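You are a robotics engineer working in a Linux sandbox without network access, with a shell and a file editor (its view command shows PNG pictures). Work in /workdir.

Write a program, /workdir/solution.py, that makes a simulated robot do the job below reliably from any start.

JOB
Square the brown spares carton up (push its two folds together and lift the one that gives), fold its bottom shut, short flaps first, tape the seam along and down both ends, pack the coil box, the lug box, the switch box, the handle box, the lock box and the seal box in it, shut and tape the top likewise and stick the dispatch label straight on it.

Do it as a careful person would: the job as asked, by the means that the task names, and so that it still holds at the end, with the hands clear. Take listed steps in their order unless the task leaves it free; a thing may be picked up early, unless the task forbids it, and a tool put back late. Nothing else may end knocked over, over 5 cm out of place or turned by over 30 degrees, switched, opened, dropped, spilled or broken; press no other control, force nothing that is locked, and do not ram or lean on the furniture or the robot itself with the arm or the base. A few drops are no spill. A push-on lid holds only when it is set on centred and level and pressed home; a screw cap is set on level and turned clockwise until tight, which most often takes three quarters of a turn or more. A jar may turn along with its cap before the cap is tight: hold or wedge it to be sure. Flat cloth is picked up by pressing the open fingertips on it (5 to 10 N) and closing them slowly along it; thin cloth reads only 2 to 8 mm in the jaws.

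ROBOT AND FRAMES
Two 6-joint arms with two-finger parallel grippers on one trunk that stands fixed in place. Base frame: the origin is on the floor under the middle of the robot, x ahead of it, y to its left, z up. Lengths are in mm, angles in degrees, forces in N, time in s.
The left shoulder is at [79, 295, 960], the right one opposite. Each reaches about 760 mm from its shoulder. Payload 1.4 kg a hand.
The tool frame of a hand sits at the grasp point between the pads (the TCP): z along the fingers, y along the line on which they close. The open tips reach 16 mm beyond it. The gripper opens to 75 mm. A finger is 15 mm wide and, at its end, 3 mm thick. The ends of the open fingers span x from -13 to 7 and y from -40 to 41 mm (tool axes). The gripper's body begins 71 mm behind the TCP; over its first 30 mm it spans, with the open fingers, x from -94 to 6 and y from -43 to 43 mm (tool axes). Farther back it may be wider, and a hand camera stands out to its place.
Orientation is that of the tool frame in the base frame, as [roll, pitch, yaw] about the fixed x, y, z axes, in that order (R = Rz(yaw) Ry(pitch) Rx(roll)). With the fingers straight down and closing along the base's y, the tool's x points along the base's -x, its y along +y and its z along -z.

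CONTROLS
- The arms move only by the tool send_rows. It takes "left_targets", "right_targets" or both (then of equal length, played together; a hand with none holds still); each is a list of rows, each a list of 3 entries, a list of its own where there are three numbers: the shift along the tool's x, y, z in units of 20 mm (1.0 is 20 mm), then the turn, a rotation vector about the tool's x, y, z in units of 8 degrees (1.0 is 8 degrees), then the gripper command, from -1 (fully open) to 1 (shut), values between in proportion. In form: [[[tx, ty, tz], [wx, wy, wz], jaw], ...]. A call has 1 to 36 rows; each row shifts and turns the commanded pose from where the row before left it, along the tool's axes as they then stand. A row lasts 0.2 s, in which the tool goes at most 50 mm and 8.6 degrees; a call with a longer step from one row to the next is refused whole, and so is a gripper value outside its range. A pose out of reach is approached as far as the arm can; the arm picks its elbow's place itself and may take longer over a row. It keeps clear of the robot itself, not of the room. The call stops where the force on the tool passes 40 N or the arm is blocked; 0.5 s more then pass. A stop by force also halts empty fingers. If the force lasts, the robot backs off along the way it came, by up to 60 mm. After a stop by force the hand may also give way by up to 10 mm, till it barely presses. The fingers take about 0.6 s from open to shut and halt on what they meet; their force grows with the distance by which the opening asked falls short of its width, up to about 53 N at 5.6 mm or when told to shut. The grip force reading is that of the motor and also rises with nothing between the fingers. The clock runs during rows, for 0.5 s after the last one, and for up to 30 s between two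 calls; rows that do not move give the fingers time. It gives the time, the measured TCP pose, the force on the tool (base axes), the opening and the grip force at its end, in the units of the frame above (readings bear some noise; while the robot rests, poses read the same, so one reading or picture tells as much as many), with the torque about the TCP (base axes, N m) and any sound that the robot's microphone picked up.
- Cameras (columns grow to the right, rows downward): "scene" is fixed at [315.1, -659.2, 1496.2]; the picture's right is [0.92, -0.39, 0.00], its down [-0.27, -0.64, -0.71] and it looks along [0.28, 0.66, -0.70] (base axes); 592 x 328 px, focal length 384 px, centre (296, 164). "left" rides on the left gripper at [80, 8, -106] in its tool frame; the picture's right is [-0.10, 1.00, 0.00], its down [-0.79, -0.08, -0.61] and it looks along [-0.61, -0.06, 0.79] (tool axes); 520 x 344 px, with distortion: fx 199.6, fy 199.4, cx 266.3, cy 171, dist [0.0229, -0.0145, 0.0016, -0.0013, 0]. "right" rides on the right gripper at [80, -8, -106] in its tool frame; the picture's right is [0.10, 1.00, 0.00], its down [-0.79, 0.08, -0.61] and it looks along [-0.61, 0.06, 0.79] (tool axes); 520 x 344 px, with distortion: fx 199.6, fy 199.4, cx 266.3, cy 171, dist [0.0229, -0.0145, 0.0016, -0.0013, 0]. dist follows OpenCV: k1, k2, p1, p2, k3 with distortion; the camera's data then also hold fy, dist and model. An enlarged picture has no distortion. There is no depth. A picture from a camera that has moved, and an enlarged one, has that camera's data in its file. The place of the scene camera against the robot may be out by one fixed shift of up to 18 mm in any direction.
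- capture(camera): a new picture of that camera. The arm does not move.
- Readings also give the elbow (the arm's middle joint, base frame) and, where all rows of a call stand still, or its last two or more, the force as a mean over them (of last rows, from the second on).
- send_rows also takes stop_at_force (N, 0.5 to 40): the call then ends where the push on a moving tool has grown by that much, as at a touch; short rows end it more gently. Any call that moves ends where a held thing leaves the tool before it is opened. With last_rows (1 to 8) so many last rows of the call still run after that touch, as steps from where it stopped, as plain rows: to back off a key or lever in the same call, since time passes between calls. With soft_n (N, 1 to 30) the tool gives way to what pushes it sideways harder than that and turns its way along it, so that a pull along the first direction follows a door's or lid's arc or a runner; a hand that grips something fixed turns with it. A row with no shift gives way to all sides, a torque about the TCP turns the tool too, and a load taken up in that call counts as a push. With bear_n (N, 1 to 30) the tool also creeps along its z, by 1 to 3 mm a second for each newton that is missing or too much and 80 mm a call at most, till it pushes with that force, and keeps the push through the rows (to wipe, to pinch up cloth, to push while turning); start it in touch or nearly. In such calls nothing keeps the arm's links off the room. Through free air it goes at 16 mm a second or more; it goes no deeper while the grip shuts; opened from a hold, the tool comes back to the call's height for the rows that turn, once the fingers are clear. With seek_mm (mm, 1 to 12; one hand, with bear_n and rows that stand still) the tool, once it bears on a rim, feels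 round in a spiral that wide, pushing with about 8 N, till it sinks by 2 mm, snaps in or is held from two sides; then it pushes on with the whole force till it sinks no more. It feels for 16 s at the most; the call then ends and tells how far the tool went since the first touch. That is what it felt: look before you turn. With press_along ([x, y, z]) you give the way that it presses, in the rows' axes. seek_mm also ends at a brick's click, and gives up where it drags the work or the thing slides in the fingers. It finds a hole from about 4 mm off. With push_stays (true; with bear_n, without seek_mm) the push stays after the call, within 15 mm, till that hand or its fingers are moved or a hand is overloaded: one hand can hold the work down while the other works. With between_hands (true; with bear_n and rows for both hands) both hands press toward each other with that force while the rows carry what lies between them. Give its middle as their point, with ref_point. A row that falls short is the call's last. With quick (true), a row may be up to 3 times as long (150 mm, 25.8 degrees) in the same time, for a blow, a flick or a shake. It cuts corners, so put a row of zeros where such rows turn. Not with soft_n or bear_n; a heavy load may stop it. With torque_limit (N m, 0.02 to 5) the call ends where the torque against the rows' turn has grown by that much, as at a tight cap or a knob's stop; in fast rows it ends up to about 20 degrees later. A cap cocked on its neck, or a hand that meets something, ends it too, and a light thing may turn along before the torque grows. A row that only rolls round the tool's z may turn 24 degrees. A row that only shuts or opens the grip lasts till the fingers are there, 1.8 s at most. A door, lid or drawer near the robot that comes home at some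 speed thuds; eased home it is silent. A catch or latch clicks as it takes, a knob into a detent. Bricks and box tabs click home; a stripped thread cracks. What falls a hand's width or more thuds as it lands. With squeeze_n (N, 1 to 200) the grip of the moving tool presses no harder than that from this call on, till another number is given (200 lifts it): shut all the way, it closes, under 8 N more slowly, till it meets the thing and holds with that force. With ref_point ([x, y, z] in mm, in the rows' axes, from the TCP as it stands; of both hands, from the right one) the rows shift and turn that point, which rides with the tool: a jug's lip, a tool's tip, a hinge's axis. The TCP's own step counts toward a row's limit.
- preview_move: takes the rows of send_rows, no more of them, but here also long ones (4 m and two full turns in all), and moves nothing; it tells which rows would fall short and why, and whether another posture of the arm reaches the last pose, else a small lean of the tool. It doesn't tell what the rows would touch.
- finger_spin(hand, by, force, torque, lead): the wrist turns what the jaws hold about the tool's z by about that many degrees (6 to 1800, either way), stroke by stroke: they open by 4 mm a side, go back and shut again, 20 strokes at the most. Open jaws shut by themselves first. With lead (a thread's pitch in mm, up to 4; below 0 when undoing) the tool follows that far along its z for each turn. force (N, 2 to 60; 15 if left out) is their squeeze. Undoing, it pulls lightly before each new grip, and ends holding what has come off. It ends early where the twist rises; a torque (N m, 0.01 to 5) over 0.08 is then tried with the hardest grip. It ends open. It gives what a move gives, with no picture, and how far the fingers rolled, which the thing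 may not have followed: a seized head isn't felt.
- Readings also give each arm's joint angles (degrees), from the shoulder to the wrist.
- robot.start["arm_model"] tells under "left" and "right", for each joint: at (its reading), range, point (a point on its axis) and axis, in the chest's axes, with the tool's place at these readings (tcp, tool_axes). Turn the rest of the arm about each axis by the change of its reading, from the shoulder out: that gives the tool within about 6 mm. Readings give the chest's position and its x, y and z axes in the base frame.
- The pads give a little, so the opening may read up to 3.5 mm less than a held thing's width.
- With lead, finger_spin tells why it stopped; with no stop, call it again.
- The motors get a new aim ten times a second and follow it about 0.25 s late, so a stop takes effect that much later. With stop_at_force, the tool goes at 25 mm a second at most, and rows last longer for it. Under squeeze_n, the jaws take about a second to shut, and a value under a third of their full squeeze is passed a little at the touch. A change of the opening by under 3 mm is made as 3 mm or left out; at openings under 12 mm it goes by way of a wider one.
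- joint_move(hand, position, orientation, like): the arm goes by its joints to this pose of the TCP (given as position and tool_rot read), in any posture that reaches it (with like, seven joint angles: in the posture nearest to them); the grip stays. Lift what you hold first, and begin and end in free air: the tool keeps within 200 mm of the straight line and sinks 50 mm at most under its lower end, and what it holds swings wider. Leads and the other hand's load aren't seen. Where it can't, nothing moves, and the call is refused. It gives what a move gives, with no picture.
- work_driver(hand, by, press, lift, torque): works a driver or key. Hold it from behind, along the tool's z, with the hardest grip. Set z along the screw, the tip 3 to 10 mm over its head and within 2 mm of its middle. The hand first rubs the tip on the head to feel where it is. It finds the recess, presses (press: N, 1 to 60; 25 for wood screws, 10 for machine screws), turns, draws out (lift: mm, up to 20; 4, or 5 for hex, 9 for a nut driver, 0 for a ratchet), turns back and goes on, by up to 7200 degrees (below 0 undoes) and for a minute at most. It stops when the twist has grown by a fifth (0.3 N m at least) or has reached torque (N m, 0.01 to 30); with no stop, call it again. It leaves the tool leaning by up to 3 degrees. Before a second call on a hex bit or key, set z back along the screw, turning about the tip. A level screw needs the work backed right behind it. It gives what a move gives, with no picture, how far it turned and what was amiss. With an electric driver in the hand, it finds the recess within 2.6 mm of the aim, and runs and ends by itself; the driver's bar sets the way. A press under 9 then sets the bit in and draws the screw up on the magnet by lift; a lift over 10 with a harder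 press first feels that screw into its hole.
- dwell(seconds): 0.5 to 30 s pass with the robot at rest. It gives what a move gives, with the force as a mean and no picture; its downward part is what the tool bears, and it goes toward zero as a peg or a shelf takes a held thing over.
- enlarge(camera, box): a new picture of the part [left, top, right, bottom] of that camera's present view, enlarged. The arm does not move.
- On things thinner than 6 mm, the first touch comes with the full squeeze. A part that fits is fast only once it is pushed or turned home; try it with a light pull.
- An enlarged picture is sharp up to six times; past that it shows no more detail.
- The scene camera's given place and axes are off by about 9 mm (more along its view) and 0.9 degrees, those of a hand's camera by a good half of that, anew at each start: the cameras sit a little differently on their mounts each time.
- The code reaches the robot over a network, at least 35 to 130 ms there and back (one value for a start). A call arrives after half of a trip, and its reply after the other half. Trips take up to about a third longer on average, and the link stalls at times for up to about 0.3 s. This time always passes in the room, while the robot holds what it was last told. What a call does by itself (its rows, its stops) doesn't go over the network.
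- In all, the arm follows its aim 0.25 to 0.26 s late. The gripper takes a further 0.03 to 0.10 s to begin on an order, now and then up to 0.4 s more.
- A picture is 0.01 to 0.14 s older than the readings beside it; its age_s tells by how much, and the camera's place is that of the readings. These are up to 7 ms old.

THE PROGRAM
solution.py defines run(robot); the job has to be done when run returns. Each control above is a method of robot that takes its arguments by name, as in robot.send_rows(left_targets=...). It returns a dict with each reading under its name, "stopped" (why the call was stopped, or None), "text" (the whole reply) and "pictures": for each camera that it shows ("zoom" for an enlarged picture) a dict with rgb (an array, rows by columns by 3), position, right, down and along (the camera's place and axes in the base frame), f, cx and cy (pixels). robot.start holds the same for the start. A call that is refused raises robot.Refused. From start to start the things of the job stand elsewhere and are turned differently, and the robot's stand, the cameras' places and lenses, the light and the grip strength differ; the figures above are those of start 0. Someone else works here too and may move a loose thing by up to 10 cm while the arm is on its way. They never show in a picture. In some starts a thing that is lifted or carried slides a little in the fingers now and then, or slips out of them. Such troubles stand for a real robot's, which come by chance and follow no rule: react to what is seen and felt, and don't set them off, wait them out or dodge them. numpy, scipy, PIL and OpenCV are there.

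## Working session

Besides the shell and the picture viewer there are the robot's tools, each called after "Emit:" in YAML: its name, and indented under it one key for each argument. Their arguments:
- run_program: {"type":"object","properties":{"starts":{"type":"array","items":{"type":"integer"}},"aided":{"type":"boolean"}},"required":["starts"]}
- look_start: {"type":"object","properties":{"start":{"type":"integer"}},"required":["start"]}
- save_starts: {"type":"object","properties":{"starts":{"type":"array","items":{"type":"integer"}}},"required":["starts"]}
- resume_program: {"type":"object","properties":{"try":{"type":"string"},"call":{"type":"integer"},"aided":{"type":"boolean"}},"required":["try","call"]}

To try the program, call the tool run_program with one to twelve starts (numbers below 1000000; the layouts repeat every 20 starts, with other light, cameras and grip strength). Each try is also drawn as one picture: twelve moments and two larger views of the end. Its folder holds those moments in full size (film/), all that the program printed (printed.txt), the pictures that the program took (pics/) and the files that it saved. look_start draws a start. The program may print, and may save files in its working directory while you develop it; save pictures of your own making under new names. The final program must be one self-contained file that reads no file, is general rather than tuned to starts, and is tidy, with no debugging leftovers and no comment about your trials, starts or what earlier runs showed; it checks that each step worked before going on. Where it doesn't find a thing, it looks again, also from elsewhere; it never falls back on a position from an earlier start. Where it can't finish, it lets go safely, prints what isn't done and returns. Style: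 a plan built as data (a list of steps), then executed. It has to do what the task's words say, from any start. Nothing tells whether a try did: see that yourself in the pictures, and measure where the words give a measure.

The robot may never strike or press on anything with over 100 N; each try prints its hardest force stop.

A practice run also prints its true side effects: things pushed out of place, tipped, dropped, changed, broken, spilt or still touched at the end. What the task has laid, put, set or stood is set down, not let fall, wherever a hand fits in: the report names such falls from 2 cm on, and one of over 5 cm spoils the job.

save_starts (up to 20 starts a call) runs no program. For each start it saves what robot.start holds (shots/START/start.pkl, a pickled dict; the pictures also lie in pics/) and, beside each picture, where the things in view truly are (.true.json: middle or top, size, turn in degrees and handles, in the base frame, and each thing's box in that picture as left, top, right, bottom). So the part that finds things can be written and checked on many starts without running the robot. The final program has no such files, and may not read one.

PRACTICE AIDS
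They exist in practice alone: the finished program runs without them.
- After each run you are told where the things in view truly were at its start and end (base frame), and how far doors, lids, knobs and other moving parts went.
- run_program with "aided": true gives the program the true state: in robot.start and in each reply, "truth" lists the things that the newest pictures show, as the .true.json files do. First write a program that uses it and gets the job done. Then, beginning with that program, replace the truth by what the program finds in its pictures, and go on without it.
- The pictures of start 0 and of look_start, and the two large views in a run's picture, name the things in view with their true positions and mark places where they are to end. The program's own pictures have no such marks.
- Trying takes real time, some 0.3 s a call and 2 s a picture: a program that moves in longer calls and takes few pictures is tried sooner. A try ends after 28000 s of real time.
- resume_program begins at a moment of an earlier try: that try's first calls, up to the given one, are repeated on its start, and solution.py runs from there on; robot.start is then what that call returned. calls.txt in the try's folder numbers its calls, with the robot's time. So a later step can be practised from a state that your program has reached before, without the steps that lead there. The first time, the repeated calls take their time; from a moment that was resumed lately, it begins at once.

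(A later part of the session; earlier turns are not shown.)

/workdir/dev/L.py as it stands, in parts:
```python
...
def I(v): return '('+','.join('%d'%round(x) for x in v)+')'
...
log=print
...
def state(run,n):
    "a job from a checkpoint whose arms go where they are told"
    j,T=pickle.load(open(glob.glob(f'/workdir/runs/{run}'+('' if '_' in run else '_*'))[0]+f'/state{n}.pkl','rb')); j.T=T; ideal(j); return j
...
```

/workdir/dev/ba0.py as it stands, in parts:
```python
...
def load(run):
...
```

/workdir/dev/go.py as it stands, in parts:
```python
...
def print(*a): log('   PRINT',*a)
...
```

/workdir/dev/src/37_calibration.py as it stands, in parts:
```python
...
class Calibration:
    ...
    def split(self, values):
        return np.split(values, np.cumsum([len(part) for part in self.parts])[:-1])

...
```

```bash
cd /workdir/dev; cat src/35_finding.py; sed -n 1,150p src/30_camera.py
```

```text
# ----------------------------------------------------------------------------------------------- finding things

CELL = 4.0
MAP_X, MAP_Y = np.meshgrid(np.arange(150, 1000, CELL), np.arange(-1100, 750, CELL), indexing='ij')


def colour_map(views, colours, height=0.0, screen=None):
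    """For each cell of a level map, the share of the views that see it, past any screen, in one of the named colours."""
    points = np.stack([MAP_X, MAP_Y, np.full_like(MAP_X, TABLE + height)], axis=-1)
    coloured, seen = 0, 0.5
    for view in views:
        clear = ~screen.hides(points, view.pose.p) if screen else 1
        coloured = coloured + clear * view.sample(view.mask(colours), points)
        seen = seen + clear * view.sample(view.free, points)
    return coloured / seen


def smoothed(chart, size):
    return cv2.GaussianBlur(np.float32(chart), (0, 0), size / CELL)


def peak(chart):
    """The place and the value of a map's highest cell."""
    cell = chart.argmax()
    return MAP_X.flat[cell], MAP_Y.flat[cell], chart.flat[cell]


def silhouette(view, solids):
    """Convex solids drawn in a view: the mask, and the part of the picture that it covers."""
    outlines = [view.project(solid) for solid in solids if (view.pose.local(solid)[:, 2] > 5).all()]
    every = np.concatenate(outlines or [np.zeros((1, 2))])
    low = np.clip(every.min(axis=0).astype(int), 0, np.array(view.shape[::-1]) - 1)
    high = np.clip(every.max(axis=0).astype(int) + 2, low + 1, view.shape[::-1])
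    mask = np.zeros((high - low)[::-1], np.uint8)
    for outline in outlines:
        cv2.fillConvexPoly(mask, cv2.convexHull(np.int32((outline - low) * 16)), 1, cv2.LINE_8, 4)
    return mask, (slice(low[1], high[1]), slice(low[0], high[0]))


def hulls(mask):
    """A mask with each of its patches made convex."""
    patches = cv2.morphologyEx(cv2.medianBlur(np.uint8(mask), 3), cv2.MORPH_CLOSE, np.ones((7, 7)))
    for contour in cv2.findContours(patches, cv2.RETR_EXTERNAL, cv2.CHAIN_APPROX_SIMPLE)[0]:
        cv2.fillConvexPoly(patches, cv2.convexHull(contour), 1)
    return patches


class Evidence:
    """Pictures in which each pixel speaks for a thing (its own colours and any print within them) or against it."""

    def __init__(self, views, own, against, printed=None):
        self.images = []
        for view in views:
            mask = view.mask(own)
            if printed:
                mask = np.maximum(mask, hulls(mask) * view.mask(printed))
            self.images.append((view, mask - view.mask(against) * (1 - mask)))

    def covered(self, thing):
        solids = thing.solids()
        for view, image in self.images:
            mask, part = silhouette(view, solids)
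            yield image[part][mask > 0]

    def score(self, thing):
        return sum(values.sum() for values in self.covered(thing))

    def support(self, thing):
        """The share of the telling pixels in a thing's silhouette that speak for it."""
        values = np.concatenate(list(self.covered(thing)))
        return (values > 0).sum() / ((values != 0).sum() + 20)

    def fit(self, guesses, rounds=5, **steps):
        """Take the best guess and change the named fields, in ever finer steps, until its silhouette fits."""
        thing = max(guesses, key=self.score)
        best = self.score(thing)
        for scale in 0.5 ** np.arange(rounds):
            for _ in range(8):
                before = best
                for (name, step), sign in itertools.product(steps.items(), (1, -1)):
                    trial = replace(thing, **{name: getattr(thing, name) + sign * scale * step})
                    score = self.score(trial)
                    if score > best:
                        thing, best = trial, score
                if best == before:
                    break
        return thing


def find_table(views):
    """The x of the table's near edge and the y of its left and right ends."""
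    top = colour_map(views, 'table carton') > 0.45
    rows = np.flatnonzero(top.sum(axis=1) * CELL > 500)
    if not len(rows):
        raise Trouble('the table is not in view')
    columns = np.flatnonzero(top[rows[0]:rows[0] + 70].sum(axis=0) * CELL > 60)
    return MAP_X[rows[0], 0] - CELL / 2, MAP_Y[0, columns[-1]], MAP_Y[0, columns[0]]


def find_flat_carton(views):
    x, y, _ = peak(smoothed(colour_map(views, 'carton', 10), 70))
    evidence = Evidence(views, 'carton', 'table pale')
    carton = evidence.fit([Carton(x, y, yaw) for yaw in range(-170, 0, 10)], x=12, y=12, yaw=4)
    if evidence.support(carton) < 0.8:
        raise Trouble('the flat carton is not in view')
    return carton


def find_card(views, edge):
    pale = colour_map(views, 'pale', 10) * (MAP_X > edge + 300)
    foot = pale * np.roll(colour_map(views, 'table carton', 10), 6, axis=0)
    x, y, _ = peak(cv2.blur(np.float32(foot), (int(420 / CELL), 3)))
    return Evidence(views, 'pale', 'table').fit([Card(x - 15, y)], rounds=3, x=8, y=8)


def find_gun(views, rolls=(0,)):
    ring, core = colour_map(views, 'tape', 53), colour_map(views, 'blue', 53)
    x, y, _ = peak(smoothed(core, 16) * smoothed(ring, 36) * smoothed(ring + core, 30) ** 2)
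    evidence = Evidence(views, 'tape blue', 'table')
    spots = [(x, y), peak(smoothed(ring, 25) ** 2 * smoothed(core, 80))[:2]]
    fits = [evidence.fit([Gun(*spot, yaw + turn, roll) for turn in range(0, 90, 6)], rounds=2, x=10, y=10, yaw=5)
            for spot, roll, yaw in itertools.product(spots, rolls, range(-180, 180, 90))]
    gun = evidence.fit([max(fits, key=lambda fit: evidence.score(fit) * (1 - 0.03 * bool(fit.roll)))], x=4, y=4, yaw=2)
    if evidence.support(gun) < 0.8:
        raise Trouble('the tape gun is not in view')
    return gun


def find_feeder(views, edge):
    """The label feeder and the label that it holds out."""
    top = FEEDER_SIZE[2]
    region = (MAP_X > edge + 200) & (MAP_X < edge + 520)
    chart = smoothed(colour_map(views, 'pale', top), 25) * smoothed(colour_map(views, 'green', top), 35)
    x, y, _ = peak(chart * smoothed(colour_map(views, 'dark', top / 2), 35) * region)
    guesses = [Cuboid(x, y, yaw, tuple(LABEL_SIZE), top - 0.5) for yaw in range(-150, -20, 10)]
    evidence = Evidence(views, 'pale green', 'dark table')
    label = evidence.fit(guesses, x=8, y=8, yaw=4)
    if evidence.support(label) < 0.7:
        raise Trouble('the label is not in view')
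    guess = Cuboid(*label.foot(26 * Y)[:2], label.yaw, tuple(FEEDER_SIZE))
    return Evidence(views, 'dark', 'table').fit([guess], rounds=3, x=3, y=3), label


def find_box(views, name, region, raised=0.0, screen=None):
    """A box that lies in a region of the map, on whichever side; None if none is seen."""
    colour, size = BOXES[name]
    x, y, strength = peak(smoothed(colour_map(views, colour, raised + size[2] / 2, screen) * region, 14))
    if strength < 0.08:
        return None
    evidence = Evidence(views, colour, 'shade' if raised else 'table', printed='pale dark')
    fits = []
    for order in ((0, 1, 2), (2, 1, 0), (2, 0, 1)):
        guesses = [Cuboid(x, y, yaw, tuple(size[axis] for axis in order), raised) for yaw in range(-90, 90, 45)]
        fits += [evidence.fit([guess], rounds=2, x=6, y=6, yaw=14) for guess in guesses]
    box = evidence.fit(fits, rounds=3, x=2, y=2, yaw=4)
    return box if evidence.support(box) > 0.6 else None


# ----------------------------------------------------------------------------------------------------- cameras

TABLE_COLOUR, CARTON_COLOUR = vec(1.225, 1, 0.818), vec(1.25, 1, 0.69)
# Ranges of hue and saturation after the white balance, and of brightness as a share of the table's.
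COLOURS = {'table': ((12, 31), (0.24, 0.42), (0.3, 1.6)), 'carton': ((31, 44), (0.37, 0.66), (0.25, 9)),
           'red': ((-15, 14), (0.42, 1), (0.3, 9)), 'orange': ((17, 36), (0.56, 1), (0.3, 9)),
           'yellow': ((42, 66), (0.42, 1), (0.4, 9)), 'green': ((110, 165), (0.25, 1), (0.25, 9)),
           'blue': ((200, 235), (0.3, 1), (0.35, 9)), 'purple': ((258, 310), (0.22, 1), (0.3, 9)),
           'tape': ((17, 35), (0.46, 1), (0.3, 9)), 'shade': ((25, 46), (0.3, 0.66), (0.1, 1.25)),
           'pale': ((-45, 315), (0, 0.22), (0.95, 9)), 'dark': ((-45, 315), (0, 0.24), (0, 0.8))}


def resemble(colours, colour, tolerance):
    """Which of some colours are like a given one but for their brightness."""
    return norm(np.log(colours / colours[:, 1:2] / colour)) < tolerance


def camera_pose(picture):
    """A picture's camera as the robot gives it: x to the right, y downward, z along the view."""
    left, _, right = np.linalg.svd(np.column_stack([picture['right'], picture['down'], picture['along']]))
    return Pose(vec(*picture['position']), left @ right)


class View:
    """An undistorted picture with the true pose of its camera and the postures of the arms at that moment."""

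    def __init__(self, picture, arm, motors):
        self.arm, self.motors = arm, motors
        self.told = self.pose = camera_pose(picture)
        self.focal = vec(picture['f'], picture.get('fy', picture['f']))
        self.centre = vec(picture['cx'], picture['cy']) - 0.5
        self.rgb = np.ascontiguousarray(picture['rgb'], np.uint8)
        self.shape = self.rgb.shape[:2]
        if picture.get('dist') is not None:
            lens = np.array([[self.focal[0], 0, self.centre[0]], [0, self.focal[1], self.centre[1]], [0, 0, 1]])
            maps = cv2.initUndistortRectifyMap(lens, vec(*picture['dist']), None, lens, self.shape[::-1], cv2.CV_32F)
            self.rgb = cv2.remap(self.rgb, *maps, cv2.INTER_CUBIC, borderMode=cv2.BORDER_REPLICATE)
        self.gaps = {each: each.gap for each in motors}
        self.free = self.hsv = None

    def project(self, points):
        local = self.pose.local(points)
        return local[..., :2] / np.maximum(local[..., 2:], 5) * self.focal + self.centre

    def rays(self, pixels):
        """Unit directions through pixels, in the camera's axes."""
        flat = (pixels - self.centre) / self.focal
        return unit(np.concatenate([flat, np.ones_like(flat[..., :1])], axis=-1))

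    def at_height(self, pixels, z):
        rays = self.rays(pixels) @ self.pose.R.T
        return self.pose.p + rays * (z - self.pose.p[2]) / np.minimum(rays[..., 2:], -1e-3)

    def sample(self, image, points):
        """The values of an image at the places where a two-dimensional array of points shows; 0 outside it."""
        pixels = np.clip(self.project(points), -9, 9999).astype(np.float32)
        return cv2.remap(image.astype(np.float32), pixels, None, cv2.INTER_LINEAR)

    def mask_arms(self):
        """Work out which pixels no arm can be hiding."""
        hidden = np.zeros(self.shape, np.uint8)
        turns = np.arange(0, 360, 30)[:, None]
        for arm, motor in self.motors.items():
            q = arm.true_joints(motor)
            finger_backs = arm.balls(q, self.gaps[arm] + 28, Load())[FINGER_ENDS:-LINKS - len(HAND_BALLS)]
            for *centre, radius in (*arm.balls(q, self.gaps[arm]), *finger_backs):
                radius += 4 if arm is self.arm else 12
                if self.pose.local(vec(*centre))[2] > radius:
                    sight = unit(centre - self.pose.p)
                    across = unit(np.cross(sight, self.pose.R[:, 0]))
                    rim = centre + radius * (cos(turns) * across + sin(turns) * np.cross(sight, across))
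                    cv2.fillConvexPoly(hidden, self.project(rim).round().astype(np.int32), 1)
        self.free = hidden == 0

    def table_pixels(self):
        """The colours that show where the table is."""
        points = np.stack(grid(np.arange(300, 800, 8), np.arange(-800, 500, 8), [TABLE]), axis=-1)[None]
        return self.sample(self.rgb, points)[self.sample(self.free, points) > 0.99] + 1

    def balance(self, gains):
        """Take the camera's colour cast and exposure out of the picture."""
        colours = gains * self.table_pixels()
        table = colours[resemble(colours, TABLE_COLOUR, 0.1)]
        level = np.median(table[:, 0]) if len(table) > 60 else 0.9 * np.median(self.rgb.max(axis=2)[self.free])
        self.hsv = cv2.cvtColor(cv2.GaussianBlur(np.float32(self.rgb * gains / level), (0, 0), 0.6), cv2.COLOR_RGB2HSV)
        self.hsv[..., 0] = (self.hsv[..., 0] + 45) % 360 - 45

    def mask(self, colours):
        """1 where a pixel has one of the named colours and no arm hides it."""
        masks = [cv2.inRange(self.hsv, *np.float32(COLOURS[colour]).T.copy()) for colour in colours.split()]
        return np.float32(np.any(masks, axis=0) & self.free)


class Cameras:
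    """Takes pictures and keeps what is known about the cameras."""

    def __init__(self, rig):
        self.rig = rig
        self.scene_error = Pose()
        self.gains = {}
        pictures = rig.robot.start['pictures']
        self.lenses = {arm: View(pictures[arm.name if arm else 'scene'], arm, {}) for arm in (None, *rig.arms)}
        for arm in rig.arms:
            arm.mount = arm.reading.inverse() @ self.lenses[arm].told

    def pose(self, arm):
        return arm.pose @ arm.mount if arm else self.lenses[None].told @ self.scene_error

    def take(self, arm=None, box=None):
        """A picture from a hand's camera or else from the scene's, enlarged if a box is given."""
        camera, robot = arm.name if arm else 'scene', self.rig.robot
        if box is None:
            picture = robot.capture(camera=camera)['pictures'][camera]
        else:
            picture = robot.enlarge(camera=camera, box=[float(edge) for edge in box])['pictures']['zoom']
        view = View(picture, arm, {each: each.motor for each in self.rig.arms})
        view.pose = self.pose(arm)
        view.mask_arms()
        view.balance(self.gains.get(arm, 1))
        return view

    def close_up(self, arm, block):
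        """A picture enlarged around a block; None if that camera does not face it."""
        lens = self.lenses[arm]
        lens.pose, size = self.pose(arm), vec(*lens.shape[::-1])
        if (abs(lens.project(block.pose.p) / size - 0.5) > 0.52).any():
            return None
        pixels = np.clip(lens.project(block.corners()), 0, size)
        half = size / 2 * np.clip((np.ptp(pixels, axis=0) / size).max(), 0.2, 1)
        if half[0] > 0.45 * size[0]:
            return self.take(arm)
        middle = np.clip((pixels.min(axis=0) + pixels.max(axis=0)) / 2, half, size - half)
        return self.take(arm, (*middle - half, *middle + half))

    def find_casts(self, views):
        """Set each camera's white balance so that as much as possible looks like the table or the carton."""
        for arm in {view.arm for view in views}:
            colours = np.concatenate([view.table_pixels() for view in views if view.arm is arm])
            guesses = np.exp(np.stack(grid(np.linspace(-0.2, 0.2, 17), [0], np.linspace(-0.2, 0.2, 17)), axis=-1))
            gains = max(guesses, key=lambda gains: 2 * resemble(gains * colours[::5], TABLE_COLOUR, 0.05).sum()
                        + resemble(gains * colours[::5], CARTON_COLOUR, 0.05).sum())
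            table = colours[resemble(gains * colours, TABLE_COLOUR, 0.1)]
            if len(table) < 200:
                raise Trouble('the table is not in view')
            self.gains[arm] = TABLE_COLOUR / np.median(table / table[:, 1:2], axis=0)
        for view in views:
            view.balance(self.gains[view.arm])
```

```bash
cd /workdir/dev; ls -la ../runs/075_*/views.pkl ../runs/075_*/film.png; python3 - <<'E'
exec(open('L.py').read())
import __main__ as L; sys.modules['L']=L
j=state('075_start32',488)
print(j.edge,j.left_end,j.right_end)
for k,v in j.things.items(): print(k,v)
for n,k,r,T in pickle.load(open('../runs/075_start32/log.pkl','rb')):
    if 486<=n<=526: print(n,k,r.get('t'),I(r['left_position']) if 'left_position' in r else '',T.get('switch box',{}).get('centre'))
print({k:v.get('centre') for k,v in j.T.items()})
E
```

```text
-rw-r--r-- 1 agent agent 1734750 Jan  1  1970 ../runs/075_start32/film.png
-rw-r--r-- 1 agent agent 1597571 Jan  1  1970 ../runs/075_start34/film.png
-rw-r--r-- 1 agent agent 1592113 Jan  1  1970 ../runs/075_start38/film.png
-rw-r--r-- 1 agent agent 1639220 Jan  1  1970 ../runs/075_start39/film.png
-rw-r--r-- 1 agent agent 1618424 Jan  1  1970 ../runs/075_start40/film.png
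-rw-r--r-- 1 agent agent 1625936 Jan  1  1970 ../runs/075_start45/film.png
-rw-r--r-- 1 agent agent 1643153 Jan  1  1970 ../runs/075_start47/film.png
-rw-r--r-- 1 agent agent 1619619 Jan  1  1970 ../runs/075_start49/film.png
356.0 492.0 -800.0
carton Carton(x=np.float64(439.75), y=np.float64(-144.25), yaw=np.float64(-89.5), corner=np.float64(88.625), lying=False, lower=90, front=0.0, right=0.0, back=0.0, left=0.0)
card Card(x=np.float64(779.0), y=np.float64(-192.0), yaw=0.0)
feeder Cuboid(x=np.float64(749.3644456786292), y=np.float64(160.15472179304086), yaw=np.float64(-62.75), size=(np.float64(120.0), np.float64(118.0), np.float64(75.0)), raised=0.0)
label Cuboid(x=np.float64(728.5), y=np.float64(147.5), yaw=np.float64(-62.75), size=(np.float64(76.0), np.float64(114.0), np.float64(1.0)), raised=np.float64(74.5))
switch Cuboid(x=np.float64(548.0), y=np.float64(258.0), yaw=np.float64(42.0), size=(40, 58, 30), raised=0.0)
handle Cuboid(x=np.float64(448.5), y=np.float64(240.0), yaw=np.float64(-12.0), size=(36, 74, 28), raised=0.0)
lock Cuboid(x=np.float64(406.5), y=np.float64(338.0), yaw=np.float64(-7.0), size=(42, 50, 26), raised=0.0)
seal Cuboid(x=np.float64(406.0), y=np.float64(131.0), yaw=np.float64(-46.0), size=(34, 48, 24), raised=0.0)
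gun Gun(x=np.float64(567.25), y=np.float64(-511.0), yaw=np.float64(34.75), roll=0)
486 capture None  [548.0, 256.0, 755.0]
487 send_rows 871.6 (282,221,1078) [548.0, 256.0, 755.0]
488 dwell 872.7 (282,221,1078) [548.0, 256.0, 755.0]
489 enlarge None  [548.0, 256.0, 755.0]
490 enlarge None  [548.0, 256.0, 755.0]
491 enlarge None  [548.0, 256.0, 755.0]
492 send_rows 877.9 (535,260,838) [548.0, 256.0, 755.0]
493 send_rows 878.7 (539,261,833) [548.0, 256.0, 755.0]
494 send_rows 879.5 (541,261,833) [548.0, 256.0, 755.0]
495 send_rows 880.3 (540,260,833) [548.0, 256.0, 755.0]
496 enlarge None  [548.0, 256.0, 755.0]
497 capture None  [548.0, 256.0, 755.0]
498 enlarge None  [548.0, 256.0, 755.0]
499 send_rows 882.1 (542,260,797) [548.0, 256.0, 755.0]
500 send_rows 883.0 (542,260,792) [548.0, 256.0, 755.0]
501 send_rows 883.8 (541,260,791) [548.0, 256.0, 755.0]
502 send_rows 884.6 (538,260,790) [548.0, 256.0, 755.0]
503 send_rows 885.8 (536,259,760) [548.0, 256.0, 755.0]
504 send_rows 888.4 (537,259,759) [545.0, 253.0, 755.0]
505 send_rows 889.9 (532,262,822) [539.0, 254.0, 817.0]
506 send_rows 893.3 (438,50,816) [449.0, 47.0, 810.0]
507 send_rows 894.1 (441,52,818) [451.0, 48.0, 812.0]
508 send_rows 894.9 (446,49,823) [455.0, 45.0, 818.0]
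509 send_rows 895.7 (445,49,821) [455.0, 46.0, 816.0]
510 send_rows 897.0 (445,49,781) [455.0, 46.0, 776.0]
511 send_rows 897.8 (444,51,777) [454.0, 48.0, 772.0]
512 send_rows 898.8 (443,51,762) [454.0, 49.0, 757.0]
513 send_rows 900.2 (444,51,762) [454.0, 49.0, 755.0]
514 send_rows 901.4 (444,52,814) [454.0, 49.0, 755.0]
515 send_rows 904.5 (283,221,1077) [454.0, 49.0, 755.0]
516 enlarge None  [454.0, 49.0, 755.0]
517 enlarge None  [454.0, 49.0, 755.0]
518 enlarge None  [454.0, 49.0, 755.0]
519 send_rows 909.5 (283,221,1077) [454.0, 49.0, 755.0]
520 send_rows 910.3 (283,221,1077) [454.0, 49.0, 755.0]
521 send_rows 911.1 (283,221,1077) [454.0, 49.0, 755.0]
522 send_rows 911.9 (283,221,1077) [454.0, 49.0, 755.0]
523 enlarge None  [454.0, 49.0, 755.0]
524 enlarge None  [454.0, 49.0, 755.0]
525 capture None  [454.0, 49.0, 755.0]
526 send_rows 914.8 (283,221,1077) [454.0, 49.0, 755.0]
{'carton': [514.0, -140.0, 792.0], 'coil box': [405.0, -146.0, 763.0], 'inside': None, 'lug box': [467.0, -148.0, 763.0], 'switch box': [548.0, 256.0, 755.0], 'handle box': [448.0, 239.0, 754.0], 'lock box': [407.0, 338.0, 753.0], 'seal box': [404.0, 130.0, 752.0], 'dispatch label': [728.0, 149.0, 815.0], 'left bottom flap': [438.0, -71.0, 746.0], 'front bottom flap': [476.0, -141.0, 742.0], 'left wall': [436.0, -33.0, 792.0], 'back bottom flap': [399.0, -148.0, 742.0], 'left top flap': [436.0, -33.0, 877.0], 'back wall': [361.0, -149.0, 792.0], 'front top flap': [514.0, -140.0, 881.0], 'back top flap': [361.0, -149.0, 881.0], 'label feeder': [751.0, 161.0, 777.0], 'blue tape gun': [544.0, -541.0, 769.0], 'right bottom flap': [437.0, -218.0, 746.0], 'right wall': [439.0, -256.0, 792.0], 'right top flap': [439.0, -256.0, 877.0]}ls: cannot access '../runs/075_*/views.pkl': No such file or directory
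```

View /workdir/runs/075_start32/film.png

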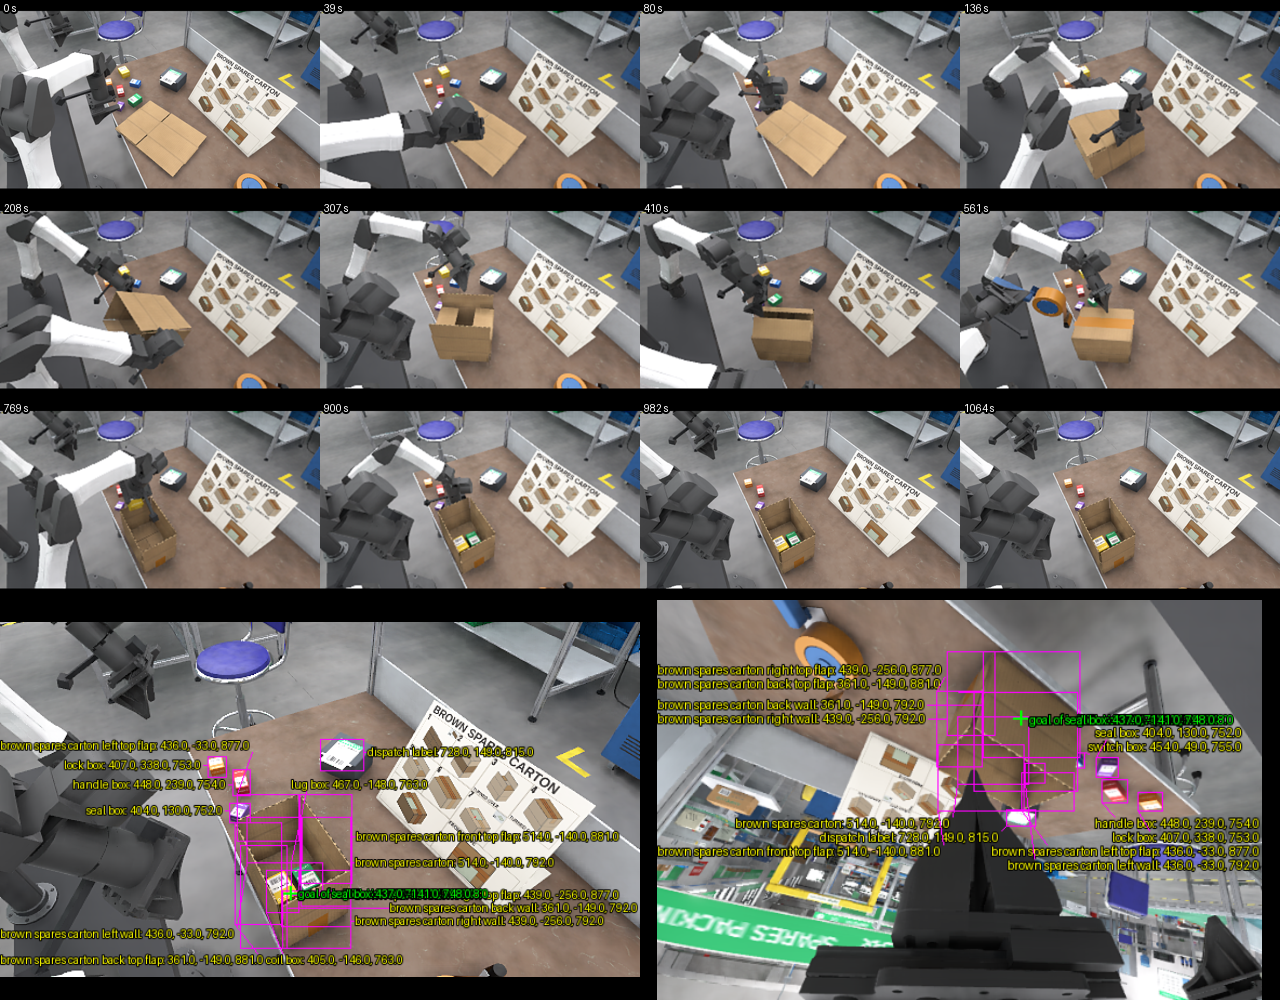

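```bash
cd /workdir/dev; cat >> L.py <<'E'
import __main__ as _L; sys.modules['L']=_L
def flaps(run,a,b):
    for n,k,r,T in pickle.load(open(f'/workdir/runs/{run}/log.pkl','rb')):
        if a<=n<=b and k in('send_rows','dwell'):
            s=' '.join('%s=%.1f'%(''.join(w[0] for w in k.split()[:2]),t['now']) for k,t in sorted(T.items()) if 'now' in t and abs(t['now'])>=1 and k not in('back wall','right wall'))
            c=T.get('carton'); print(n,*[h[0]+I(r[h+'_position'])+I(r[h+'_ft_force']) for h in('left','right')],s,(I(c['centre']),round(c['yaw']),round(c['tilt'])) if c else '')
E
python3 - <<'E'
exec(open('L.py').read())
flaps('075_start39',206,300)
E
grep -h -A1 "fold the short\|fold the long" ../runs/075*/log.txt | grep -v "^--" | cut -c1-170 | grep wait | sed 's/.*g0 //' | head -40
```

```text
206 l(412,-12,982)(-2,2,-1) r(411,-273,979)(1,-1,0) lw=88.0 ('(340,-143,866)', -88, 90)
207 l(419,-48,981)(-2,6,0) r(409,-240,977)(1,-6,2) lb=26.9 lw=87.9 rb=25.7 ('(340,-143,866)', -88, 90)
208 l(419,-72,962)(-2,4,4) r(411,-216,959)(-1,-4,3) lb=57.7 lw=87.9 rb=57.6 ('(341,-143,866)', -88, 90)
209 l(419,-82,929)(-1,2,2) r(411,-206,932)(-2,-1,5) lb=98.1 lw=87.9 rb=89.5 ('(341,-143,866)', -88, 90)
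210 l(408,-77,902)(-2,0,2) r(420,-211,909)(0,1,2) lb=128.5 lw=87.9 rb=114.9 ('(342,-143,866)', -88, 90)
211 l(412,-61,886)(0,-3,1) r(420,-225,889)(-1,2,2) lb=152.5 lw=87.9 rb=143.5 ('(342,-143,866)', -88, 90)
212 l(412,-62,886)(0,-2,0) r(420,-227,887)(0,2,1) lb=152.5 lw=87.9 rb=146.3 ('(342,-143,866)', -88, 90)
213 l(412,-62,886)(0,0,1) r(420,-227,887)(0,1,2) lb=152.5 lw=87.9 rb=146.3 ('(342,-143,866)', -88, 90)
214 l(414,-64,967)(0,1,-1) r(403,-226,969)(1,0,0) lb=92.6 lw=87.9 rb=88.7 ('(342,-143,866)', -88, 90)
215 l(295,211,1083)(1,-1,0) r(403,-225,969)(0,1,0) lb=92.6 rb=88.7 ('(342,-143,866)', -88, 90)
216 l(295,211,1083)(0,-1,1) r(216,-299,1096)(0,0,-1) lb=92.6 lw=87.9 rb=88.7 ('(342,-143,866)', -88, 90)
220 l(295,211,1083)(0,1,1) r(216,-299,1096)(0,0,0) lb=92.6 lw=87.9 rb=88.7 ('(342,-143,866)', -88, 90)
221 l(405,5,903)(0,0,0) r(216,-299,1096)(0,0,1) lb=92.6 lw=87.9 ('(342,-143,866)', -88, 90)
222 l(404,5,901)(0,0,0) r(416,-291,899)(-1,0,0) lb=92.6 lw=87.9 rb=88.7 ('(342,-143,866)', -88, 90)
223 l(404,5,900)(-1,1,0) r(415,-292,896)(-2,-1,0) lb=92.6 lw=87.9 rb=88.7 ('(342,-143,866)', -88, 90)
224 l(404,5,900)(0,1,0) r(417,-291,897)(0,1,0) lb=92.6 lw=87.9 rb=88.7 ('(342,-143,866)', -88, 90)
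225 l(403,-24,903)(0,4,-1) r(414,-264,896)(0,-3,-1) lb=92.6 lw=90.9 rb=88.7 ('(342,-148,867)', -88, 90)
226 l(402,-24,914)(0,5,-2) r(414,-263,913)(1,-4,0) lb=92.6 lw=91.1 rb=88.7 ('(341,-148,882)', -88, 91)
227 l(387,-28,923)(0,4,0) r(439,-261,916)(0,-5,-1) lb=92.6 lw=91.8 rb=88.7 ('(349,-160,887)', -79, 91)
228 l(368,-36,921)(-1,3,0) r(463,-255,917)(0,-3,0) lb=92.6 lw=92.1 rb=88.7 ('(356,-173,887)', -68, 91)
229 l(351,-47,919)(-2,3,-1) r(486,-245,915)(4,-4,-1) lb=92.6 lw=92.1 rb=88.7 ('(365,-185,886)', -58, 92)
230 l(336,-62,920)(-2,3,-1) r(506,-231,916)(1,-3,0) lb=92.6 lw=92.1 rb=88.7 ('(377,-195,888)', -47, 93)
231 l(324,-77,921)(-4,3,0) r(524,-212,916)(1,-2,-2) lb=92.6 lw=92.1 rb=88.7 ('(389,-202,890)', -36, 94)
232 l(299,-65,894)(1,-2,-1) r(551,-227,898)(-3,1,0) lb=92.5 lw=91.0 rb=88.6 ('(387,-204,866)', -36, 90)
233 l(293,213,1079)(0,0,0) r(551,-227,898)(-2,0,0) rb=88.6 ('(387,-204,866)', -36, 90)
234 l(293,213,1079)(0,-1,-1) r(253,-332,1132)(1,0,1) lb=92.5 lw=91.0 rb=88.6 ('(387,-204,866)', -36, 90)
235 l(293,213,1079)(0,0,0) r(218,-301,1097)(0,-1,0) lb=92.5 lw=91.0 rb=88.6 ('(387,-204,866)', -36, 90)
239 l(293,213,1079)(-1,0,0) r(218,-301,1097)(0,0,1) lb=92.5 lw=91.0 rb=88.6 ('(387,-204,866)', -36, 90)
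240 l(488,-37,993)(2,0,0) r(218,-301,1097)(0,-1,0) bt=1.7 lb=92.5 lw=91.0 rb=88.6 ('(387,-204,866)', -36, 90)
241 l(487,-38,993)(-1,1,0) r(355,-241,981)(0,0,0) lb=92.5 lw=91.0 rb=88.6 ('(387,-204,866)', -36, 90)
242 l(487,-44,995)(0,0,1) r(356,-240,980)(0,-1,1) lb=92.5 lw=91.0 rb=88.6 ('(387,-204,866)', -36, 90)
243 l(487,-44,996)(0,0,2) r(356,-240,980)(0,-1,0) lb=92.5 lw=91.0 rb=88.6 ('(387,-204,866)', -36, 90)
244 l(487,-44,993)(2,-1,1) r(356,-240,980)(-1,0,0) lb=92.5 lw=91.0 rb=88.6 ('(387,-204,866)', -36, 90)
245 l(472,-64,989)(1,0,0) r(369,-218,980)(0,0,1) lb=92.5 lw=90.8 rb=88.6 ('(387,-205,866)', -36, 90)
246 l(456,-85,995)(3,4,0) r(386,-199,990)(-4,-4,2) bb=11.8 bt=1.4 fb=26.5 lb=92.5 lw=89.7 rb=88.6 ('(383,-211,866)', -34, 87)
247 l(453,-97,994)(5,4,3) r(394,-187,971)(-3,-4,3) bb=13.6 fb=53.4 ft=8.1 lb=92.5 lw=88.1 rb=88.6 ('(378,-218,865)', -34, 87)
248 l(458,-93,958)(6,5,3) r(400,-179,951)(-4,-3,3) bb=10.2 bt=1.1 fb=70.9 lb=92.5 lw=87.4 rb=88.6 ('(375,-222,864)', -34, 89)
249 l(427,-113,936)(2,2,5) r(408,-174,938)(-2,0,3) bb=3.1 bt=-2.7 fb=74.3 lb=92.3 lw=87.6 rb=88.3 ('(358,-257,864)', -28, 89)
250 l(430,-111,934)(-1,3,7) r(410,-175,926)(0,1,3) bb=3.1 bt=-3.0 fb=82.7 lb=92.3 lw=87.6 rb=88.9 ('(358,-258,864)', -28, 89)
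251 l(430,-112,934)(-2,4,7) r(410,-174,925)(-1,0,3) bb=3.1 bt=-3.0 fb=83.0 lb=92.3 lw=87.6 rb=89.0 ('(358,-258,864)', -28, 89)
252 l(431,-112,934)(-2,3,7) r(410,-174,925)(0,1,3) bb=3.1 bt=-3.0 fb=83.0 lb=92.3 lw=87.5 rb=89.0 ('(358,-258,864)', -28, 89)
253 l(439,-76,995)(1,1,0) r(386,-208,986)(1,1,-2) bb=3.1 fb=48.5 ft=6.0 lb=92.3 lw=87.4 rb=88.8 ('(363,-249,866)', -29, 90)
254 l(294,211,1084)(0,0,0) r(386,-207,986)(0,1,0) bb=3.1 fb=48.5 ft=6.0 lb=92.3 lw=87.4 rb=88.8 ('(363,-249,866)', -29, 90)
255 l(294,211,1084)(0,0,1) r(218,-298,1094)(1,0,-1) bb=3.1 fb=48.5 ft=6.0 lb=92.3 lw=87.4 rb=88.8 ('(363,-249,866)', -29, 90)
259 l(276,-91,891)(0,0,0) r(218,-298,1095)(0,0,0) bb=3.1 fb=48.5 lb=92.3 lw=87.4 ('(363,-249,866)', -29, 90)
260 l(276,-91,891)(0,0,0) r(523,-264,897)(-2,0,0) fb=48.5 lb=92.3 lw=87.4 rb=88.8 ('(363,-249,866)', -29, 90)
261 l(274,-94,889)(-1,1,0) r(523,-263,896)(2,0,1) fb=48.5 lb=92.3 lw=87.4 rb=88.8 ('(363,-249,866)', -29, 90)
262 l(298,-109,894)(-4,3,0) r(497,-248,894)(4,-2,-2) fb=48.5 lb=92.2 lw=87.4 rb=88.7 ('(359,-246,866)', -29, 90)
263 l(298,-108,908)(-4,3,-1) r(496,-248,910)(3,-1,-1) fb=48.5 lb=92.2 lw=87.4 rb=88.7 ('(358,-246,882)', -29, 90)
264 l(306,-100,910)(-4,3,-1) r(501,-243,916)(4,-3,-1) fb=48.5 lb=92.2 lw=87.4 rb=88.7 ('(364,-239,887)', -30, 90)
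265 l(313,-90,911)(-4,2,-1) r(507,-235,912)(2,-3,-1) fb=48.5 lb=92.2 lw=87.4 rb=88.7 ('(369,-230,886)', -31, 91)
266 l(321,-80,911)(-5,3,0) r(513,-228,916)(5,-3,-1) fb=48.5 lb=92.2 lw=87.4 rb=88.7 ('(375,-221,888)', -32, 91)
267 l(327,-71,910)(-4,1,1) r(518,-221,913)(3,-2,-1) fb=48.5 lb=92.2 lw=87.4 rb=88.7 ('(380,-212,887)', -32, 91)
268 l(336,-61,910)(-5,2,0) r(524,-214,915)(3,-3,0) fb=48.5 lb=92.2 lw=87.4 rb=88.7 ('(387,-203,887)', -33, 91)
269 l(314,-47,887)(2,1,-1) r(548,-228,895)(-3,1,0) fb=48.5 lb=92.2 lw=87.4 rb=88.7 ('(389,-203,866)', -33, 90)
270 l(292,214,1082)(0,0,0) r(549,-229,896)(-2,0,0) bb=3.1 fb=48.5 ft=5.3 rb=88.7 ('(389,-203,866)', -33, 90)
271 l(292,214,1082)(0,0,0) r(218,-298,1098)(-1,0,0) bb=3.1 fb=48.5 ft=5.3 lb=92.2 lw=87.4 rb=88.7 ('(389,-203,866)', -33, 90)
275 l(476,-33,985)(-1,2,0) r(218,-298,1098)(0,0,1) bb=3.1 fb=48.5 lb=92.2 lw=87.4 ('(389,-203,866)', -33, 90)
276 l(476,-33,985)(-1,1,-1) r(371,-225,994)(-2,1,0) bb=3.1 fb=48.5 ft=5.3 lb=92.2 lw=87.4 ('(389,-203,866)', -33, 90)
277 l(478,-35,989)(-1,1,0) r(371,-225,994)(-1,1,0) bb=3.1 fb=48.5 ft=5.3 lb=92.2 lw=87.4 ('(389,-203,866)', -33, 90)
278 l(478,-34,988)(1,0,1) r(371,-225,994)(0,0,0) bb=3.1 fb=48.5 ft=5.3 lb=92.2 lw=87.4 ('(389,-203,866)', -33, 90)
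279 l(476,-34,981)(-2,1,0) r(371,-225,994)(0,1,0) bb=3.1 fb=48.5 ft=5.3 lb=92.2 lw=87.4 ('(389,-203,866)', -33, 90)
280 l(463,-56,975)(1,-1,-1) r(382,-205,991)(0,0,0) bb=3.1 fb=48.5 ft=5.4 lb=92.2 lw=87.4 ('(388,-204,866)', -33, 90)
281 l(429,-94,993)(-2,0,-1) r(409,-174,1003)(1,-1,1) bb=3.1 fb=48.4 lb=92.2 lw=87.4 ('(372,-228,861)', -33, 76)
282 l(444,-97,967)(0,0,0) r(402,-176,974)(-1,0,-1) bb=3.1 fb=48.4 lb=92.2 lw=87.4 ('(371,-230,861)', -33, 75)
283 l(442,-91,940)(-2,2,-1) r(404,-175,955)(-2,-1,1) bb=3.1 fb=53.2 lb=92.2 lw=87.5 ('(370,-231,860)', -33, 76)
284 l(446,-91,927)(1,0,2) r(406,-170,940)(-1,0,2) bb=3.1 fb=67.0 lb=92.2 lw=87.5 ('(367,-235,858)', -33, 74)
285 l(454,-90,901)(0,0,1) r(404,-171,923)(0,0,4) bb=3.1 fb=80.5 ft=9.1 lb=92.2 lw=87.5 ('(364,-241,856)', -33, 71)
286 l(447,-99,898)(0,0,-1) r(407,-166,922)(-1,0,2) bb=3.1 fb=69.6 lb=92.2 lw=87.5 ('(362,-243,855)', -33, 70)
287 l(447,-99,898)(0,1,0) r(407,-166,922)(0,0,1) bb=3.1 fb=69.6 lb=92.2 lw=87.5 ('(362,-243,855)', -33, 70)
288 l(451,-61,977)(0,0,0) r(394,-191,996)(-1,0,0) bb=3.1 fb=48.3 ft=6.8 lb=92.2 lw=87.5 ('(383,-211,866)', -33, 87)
289 l(292,211,1081)(1,0,0) r(394,-191,996)(0,0,-1) bb=3.1 fb=48.3 ft=6.1 lb=92.2 lw=87.5 ('(387,-205,866)', -33, 90)
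290 l(292,211,1081)(0,1,1) r(216,-297,1096)(0,0,0) bb=3.1 fb=48.3 ft=6.1 lb=92.2 lw=87.5 ('(387,-205,866)', -33, 90)
294 l(474,-35,986)(0,1,0) r(216,-297,1096)(0,0,0) bb=3.1 fb=48.3 lb=92.2 lw=87.5 ('(387,-205,866)', -33, 90)
295 l(474,-35,986)(0,1,0) r(368,-234,997)(1,0,0) bb=3.1 fb=48.3 ft=6.1 lb=92.2 lw=87.5 ('(387,-205,866)', -33, 90)
296 l(473,-39,984)(-3,1,-1) r(368,-232,994)(0,-1,0) bb=3.1 fb=48.3 ft=6.1 lb=92.2 lw=87.5 ('(387,-205,866)', -33, 90)
297 l(474,-36,985)(-4,1,-1) r(368,-232,994)(2,0,0) bb=3.1 fb=48.3 ft=6.1 lb=92.2 lw=87.5 ('(387,-205,866)', -33, 90)
298 l(472,-38,985)(0,0,0) r(368,-232,994)(0,0,0) bb=3.1 fb=48.3 ft=6.1 lb=92.2 lw=87.5 ('(387,-205,866)', -33, 90)
299 l(457,-58,981)(2,0,1) r(379,-208,992)(-1,0,1) bb=3.1 fb=48.3 ft=6.1 lb=92.2 lw=87.5 ('(386,-206,866)', -33, 89)
300 l(426,-99,993)(0,1,0) r(405,-179,1000)(-1,0,-1) bb=3.1 fb=48.3 lb=92.2 lw=87.5 ('(370,-231,861)', -33, 76)
lb=149 lw=91 rb=143 c(384,-146,866) -92 90
bb=90 fb=90 ft=7 lb=90 lw=87 rb=90 c(388,-214,866) -32 90
lb=152 lw=91 rb=148 c(329,-135,866) -93 90
bb=90 fb=90 lb=92 lw=91 rb=90 c(383,-203,866) -34 90
lb=151 lw=90 rb=148 c(325,-144,866) -92 90
bb=90 fb=90 lb=92 lw=87 rb=90 c(379,-208,866) -31 90
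lb=148 lw=87 rb=144 c(386,-144,866) -86 90
bb=90 fb=90 ft=-1 lb=90 lw=88 rb=90 c(393,-199,866) -32 90
lb=89 lt=143 lw=88 rb=89 rt=132 c(515,-59,792) -91 90
lb=89 lt=137 lw=89 rb=89 rt=146 c(486,-55,792) -38 90
lb=152 lw=87 rb=146 c(342,-143,866) -88 90
bb=3 bt=-3 fb=83 lb=92 lw=87 rb=89 c(358,-258,864) -28 89
bb=3 fb=69 lb=92 lw=87 c(362,-243,855) -33 70
bb=3 fb=60 lb=92 lw=87 c(361,-246,854) -33 69
bb=3 fb=61 lb=92 lw=87 c(360,-248,854) -33 68
lb=149 lw=88 rb=147 c(389,-140,866) -87 90
bb=90 fb=90 ft=2 lb=90 lw=87 rb=90 c(388,-203,866) -32 90
lb=89 lt=143 lw=87 rb=89 rt=131 c(509,-57,792) -89 90
bb=90 ft=88 lt=89 lw=87 rt=89 c(515,-36,792) -40 90
bt=1 fb=89 ft=90 lt=90 lw=87 rt=90 c(485,-54,787) -35 66
bt=1 fb=89 ft=90 lt=90 lw=87 rt=90 c(482,-58,787) -34 65
lb=155 lw=87 rb=144 c(322,-143,866) -88 90
bb=90 fb=90 ft=-1 lb=93 lw=91 rb=91 c(381,-231,866) -35 90
lb=158 lw=89 rb=144 c(325,-138,866) -92 90
bb=90 fb=90 ft=-3 lb=96 lw=90 rb=90 c(384,-213,866) -35 90
lb=89 lt=130 lw=89 rb=89 rt=148 c(466,-62,792) -90 90
lb=89 lt=143 lw=89 rb=89 rt=144 c(466,-62,792) -90 90
lb=89 lt=143 lw=89 rb=89 rt=145 c(466,-62,792) -90 90
lb=89 lt=143 lw=89 rb=89 rt=146 c(466,-62,792) -90 90
bb=90 bt=90 fb=90 ft=90 lt=90 rt=90 c(468,-82,792) -34 90
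lb=154 lw=90 rb=143 c(329,-146,866) -92 90
bb=90 fb=90 ft=3 lb=93 lw=88 rb=90 c(374,-213,866) -33 90
lb=158 lw=88 rb=144 c(354,-145,866) -90 90
bb=90 fb=90 ft=2 lb=96 lw=87 rb=90 c(381,-210,866) -33 90
```

```bash
cd /workdir/dev; python3 - <<'E' | sed 's/ [lr]b=[0-9.]*//g; s/ [fb]b=[89][0-9.]*//g' | cut -c1-170
exec(open('L.py').read())
flaps('075_start40',735,745); print()
flaps('075_start38',883,888); flaps('075_start38',897,906); print()
flaps('075_start45',918,927)
E
python3 - <<'E' | cut -c1-170
exec(open('L.py').read())
print();flaps('075_start32',148,156);print();flaps('075_start47',160,200) if 0 else 0
E
```

```text
735 l(486,-36,911)(-1,0,0) r(355,-237,921)(0,0,-1) ft=-1.5 lt=87.0 rt=79.3 ('(472,-73,792)', -35, 90)
736 l(472,-56,912)(2,-1,0) r(366,-216,922)(-1,-1,0) lt=87.0 lw=87.5 rt=79.3 ('(472,-73,792)', -35, 90)
737 l(459,-85,930)(4,4,1) r(378,-201,923)(-6,-8,2) bt=10.1 ft=21.6 lt=87.0 lw=88.9 rt=79.7 ('(472,-73,792)', -35, 90)
738 l(464,-84,928)(3,11,8) r(379,-194,899)(-10,-11,4) bt=11.1 ft=23.1 lt=87.0 rt=80.3 ('(480,-70,792)', -38, 90)
739 l(464,-92,913)(1,13,11) r(379,-180,880)(-11,-12,5) bt=1.0 ft=41.3 lt=88.5 rt=83.0 ('(498,-65,792)', -46, 90)
740 l(427,-125,852)(1,-1,3) r(397,-162,866)(-3,-5,0) ft=84.0 lt=89.5 lw=87.4 rt=89.0 ('(512,-43,792)', -42, 90)
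741 l(435,-116,844)(-2,-4,4) r(403,-160,864)(-4,-5,9) ft=88.5 lt=89.7 lw=87.4 rt=89.5 ('(515,-36,792)', -40, 90)
742 l(442,-108,847)(-4,0,3) r(403,-160,864)(-3,-4,6) ft=88.5 lt=89.7 lw=87.4 rt=89.6 ('(515,-36,792)', -40, 90)
743 l(442,-108,847)(-3,-1,3) r(403,-160,864)(-2,-4,6) ft=88.5 lt=89.7 lw=87.4 rt=89.5 ('(515,-36,792)', -40, 90)
744 l(459,-69,916)(1,-2,0) r(378,-200,924)(0,0,0) ft=51.7 lt=88.7 lw=87.4 rt=87.1 ('(515,-36,792)', -40, 90)
745 l(292,216,1085)(0,0,0) r(378,-199,924)(0,0,0) ft=51.7 lt=88.7 rt=87.1 ('(515,-36,792)', -40, 90)

883 l(487,-24,906)(-1,0,0) r(369,-230,918)(-1,0,0) ft=-1.4 lt=87.0 rt=79.6 ('(473,-64,792)', -33, 90)
884 l(473,-46,904)(2,-1,0) r(380,-209,919)(0,0,-1) lt=87.0 lw=88.1 rt=79.6 ('(473,-64,792)', -33, 90)
885 l(464,-73,921)(5,4,2) r(391,-194,920)(-6,-10,3) bt=11.9 ft=21.2 lt=87.0 lw=89.1 rt=80.1 ('(474,-64,792)', -33, 90)
886 l(479,-78,908)(5,9,4) r(392,-192,901)(-13,-16,7) bt=13.7 ft=22.3 lt=87.0 rt=80.6 ('(475,-61,792)', -33, 90)
887 l(496,-74,891)(8,12,7) r(389,-179,876)(-14,-20,12) bt=18.1 ft=22.2 lt=87.0 rt=81.7 ('(486,-55,792)', -38, 90)
888 l(496,-45,940)(1,0,-1) r(378,-199,935)(1,1,-1) bt=6.2 ft=9.7 lt=87.0 rt=79.6 ('(486,-55,792)', -38, 90)
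897 l(375,-63,888)(1,0,1) r(500,-172,890)(2,0,0) bt=6.2 ft=9.7 lt=87.0 lw=89.6 rt=79.6 ('(486,-55,792)', -38, 90)
898 l(378,-68,859)(-1,3,0) r(474,-162,861)(3,0,0) bt=6.2 ft=9.7 lt=87.6 lw=89.6 rt=86.7 ('(486,-55,792)', -38, 90)
899 l(380,-70,849)(-1,1,1) r(477,-157,854)(-2,-1,2) bt=6.2 ft=9.7 lt=102.3 lw=89.6 rt=92.8 ('(486,-55,792)', -38, 90)
900 l(380,-69,836)(0,2,1) r(481,-158,841)(-1,-1,0) bt=6.2 lt=119.7 lw=89.6 rt=107.6 ('(486,-55,792)', -38, 90)
901 l(378,-68,823)(1,0,3) r(487,-162,827)(-3,0,2) lt=134.8 lw=89.6 rt=124.5 ('(486,-55,792)', -38, 90)
902 l(376,-66,820)(2,-1,2) r(504,-163,818)(0,3,1) lt=138.3 lw=89.6 rt=144.8 ('(486,-55,792)', -38, 90)
903 l(376,-68,820)(3,-2,5) r(497,-164,808)(-1,2,1) lt=137.5 lw=89.6 rt=146.6 ('(486,-55,792)', -38, 90)
904 l(376,-68,820)(3,-2,4) r(497,-164,808)(-1,2,2) lt=137.4 lw=89.6 rt=146.6 ('(486,-55,792)', -38, 90)
905 l(355,-70,881)(1,0,0) r(478,-159,897)(-1,0,-1) bt=6.2 ft=9.1 lt=87.1 lw=89.6 rt=89.0 ('(486,-55,792)', -38, 90)
906 l(284,221,1078)(0,-1,0) r(478,-159,897)(0,1,0) bt=6.2 ft=9.1 lt=87.1 rt=89.0 ('(486,-55,792)', -38, 90)

918 l(480,-45,903)(0,0,0) r(356,-242,920)(0,0,0) ft=-1.5 lt=86.9 rt=89.9 ('(468,-82,792)', -34, 90)
919 l(466,-67,896)(1,0,0) r(368,-222,919)(0,0,0) ft=-1.5 lt=86.9 lw=89.5 rt=89.9 ('(468,-82,792)', -34, 90)
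920 l(452,-95,920)(5,3,1) r(387,-202,929)(-4,-3,2) bt=20.1 ft=21.0 lt=86.9 lw=89.5 rt=89.9 ('(468,-82,792)', -34, 90)
921 l(440,-112,908)(2,3,3) r(395,-189,920)(-1,-3,4) bt=34.4 ft=40.5 lt=86.9 lw=89.5 rt=89.9 ('(468,-82,792)', -34, 90)
922 l(437,-120,888)(0,0,4) r(401,-178,898)(-1,-2,5) bt=53.9 ft=57.4 lt=87.8 lw=89.5 rt=89.9 ('(468,-82,792)', -34, 90)
923 l(440,-116,855)(-1,-1,5) r(400,-177,872)(1,1,6) bt=76.5 ft=88.7 lt=89.6 rt=89.9 ('(468,-82,792)', -34, 90)
924 l(441,-115,852)(-2,1,8) r(396,-178,859)(-2,-4,12) bt=90.3 ft=90.3 lt=90.0 rt=90.0 ('(468,-82,792)', -34, 90)
925 l(441,-115,852)(-3,2,9) r(396,-178,859)(-1,-4,11) bt=90.3 ft=90.3 lt=90.0 rt=90.0 ('(468,-82,792)', -34, 90)
926 l(441,-115,852)(-2,0,10) r(396,-178,859)(-1,-2,10) bt=90.3 ft=90.3 lt=90.0 rt=90.0 ('(468,-82,792)', -34, 90)
927 l(455,-80,904)(0,-1,-2) r(378,-206,920)(0,0,0) bt=53.2 ft=53.2 lt=87.5 lw=89.5 rt=90.0 ('(468,-82,792)', -34, 90)

148 l(477,-65,982)(0,1,0) r(376,-222,977)(0,-1,0) lb=90.2 lw=87.4 rb=87.0 ('(392,-206,866)', -32, 90)
149 l(461,-88,985)(1,7,-1) r(391,-200,984)(-3,-5,0) bb=13.5 bt=1.4 fb=26.4 lb=90.2 lw=87.7 rb=87.3 ('(388,-213,866)', -32, 88)
150 l(456,-96,979)(1,7,2) r(399,-187,970)(-2,-4,4) bb=19.5 fb=48.3 ft=9.7 lb=90.2 lw=87.8 rb=87.5 ('(385,-219,865)', -32, 89)
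151 l(449,-110,962)(0,4,5) r(407,-176,953)(-3,-3,4) bb=45.8 fb=65.8 ft=10.4 lb=90.2 lw=87.9 rb=88.4 ('(385,-218,865)', -32, 90)
152 l(444,-119,937)(1,1,6) r(412,-171,938)(-2,0,5) bb=78.5 bt=4.6 fb=79.9 lb=90.2 lw=87.9 rb=89.4 ('(387,-216,866)', -32, 90)
153 l(448,-115,926)(-2,3,11) r(415,-174,927)(-2,0,7) bb=90.3 fb=90.3 ft=7.4 lb=90.2 lw=87.9 rb=90.0 ('(388,-214,866)', -32, 90)
154 l(448,-115,926)(-1,0,10) r(415,-172,927)(-2,1,7) bb=90.3 fb=90.3 ft=7.3 lb=90.2 lw=87.9 rb=90.0 ('(388,-214,866)', -32, 90)
155 l(448,-115,926)(0,0,9) r(415,-172,927)(-1,0,7) bb=90.3 fb=90.3 ft=7.2 lb=90.2 lw=87.9 rb=90.0 ('(388,-214,866)', -32, 90)
156 l(445,-79,986)(0,0,0) r(392,-210,982)(0,1,0) bb=53.2 fb=53.2 ft=2.4 lb=90.2 lw=87.4 rb=88.8 ('(389,-211,866)', -32, 90)
```

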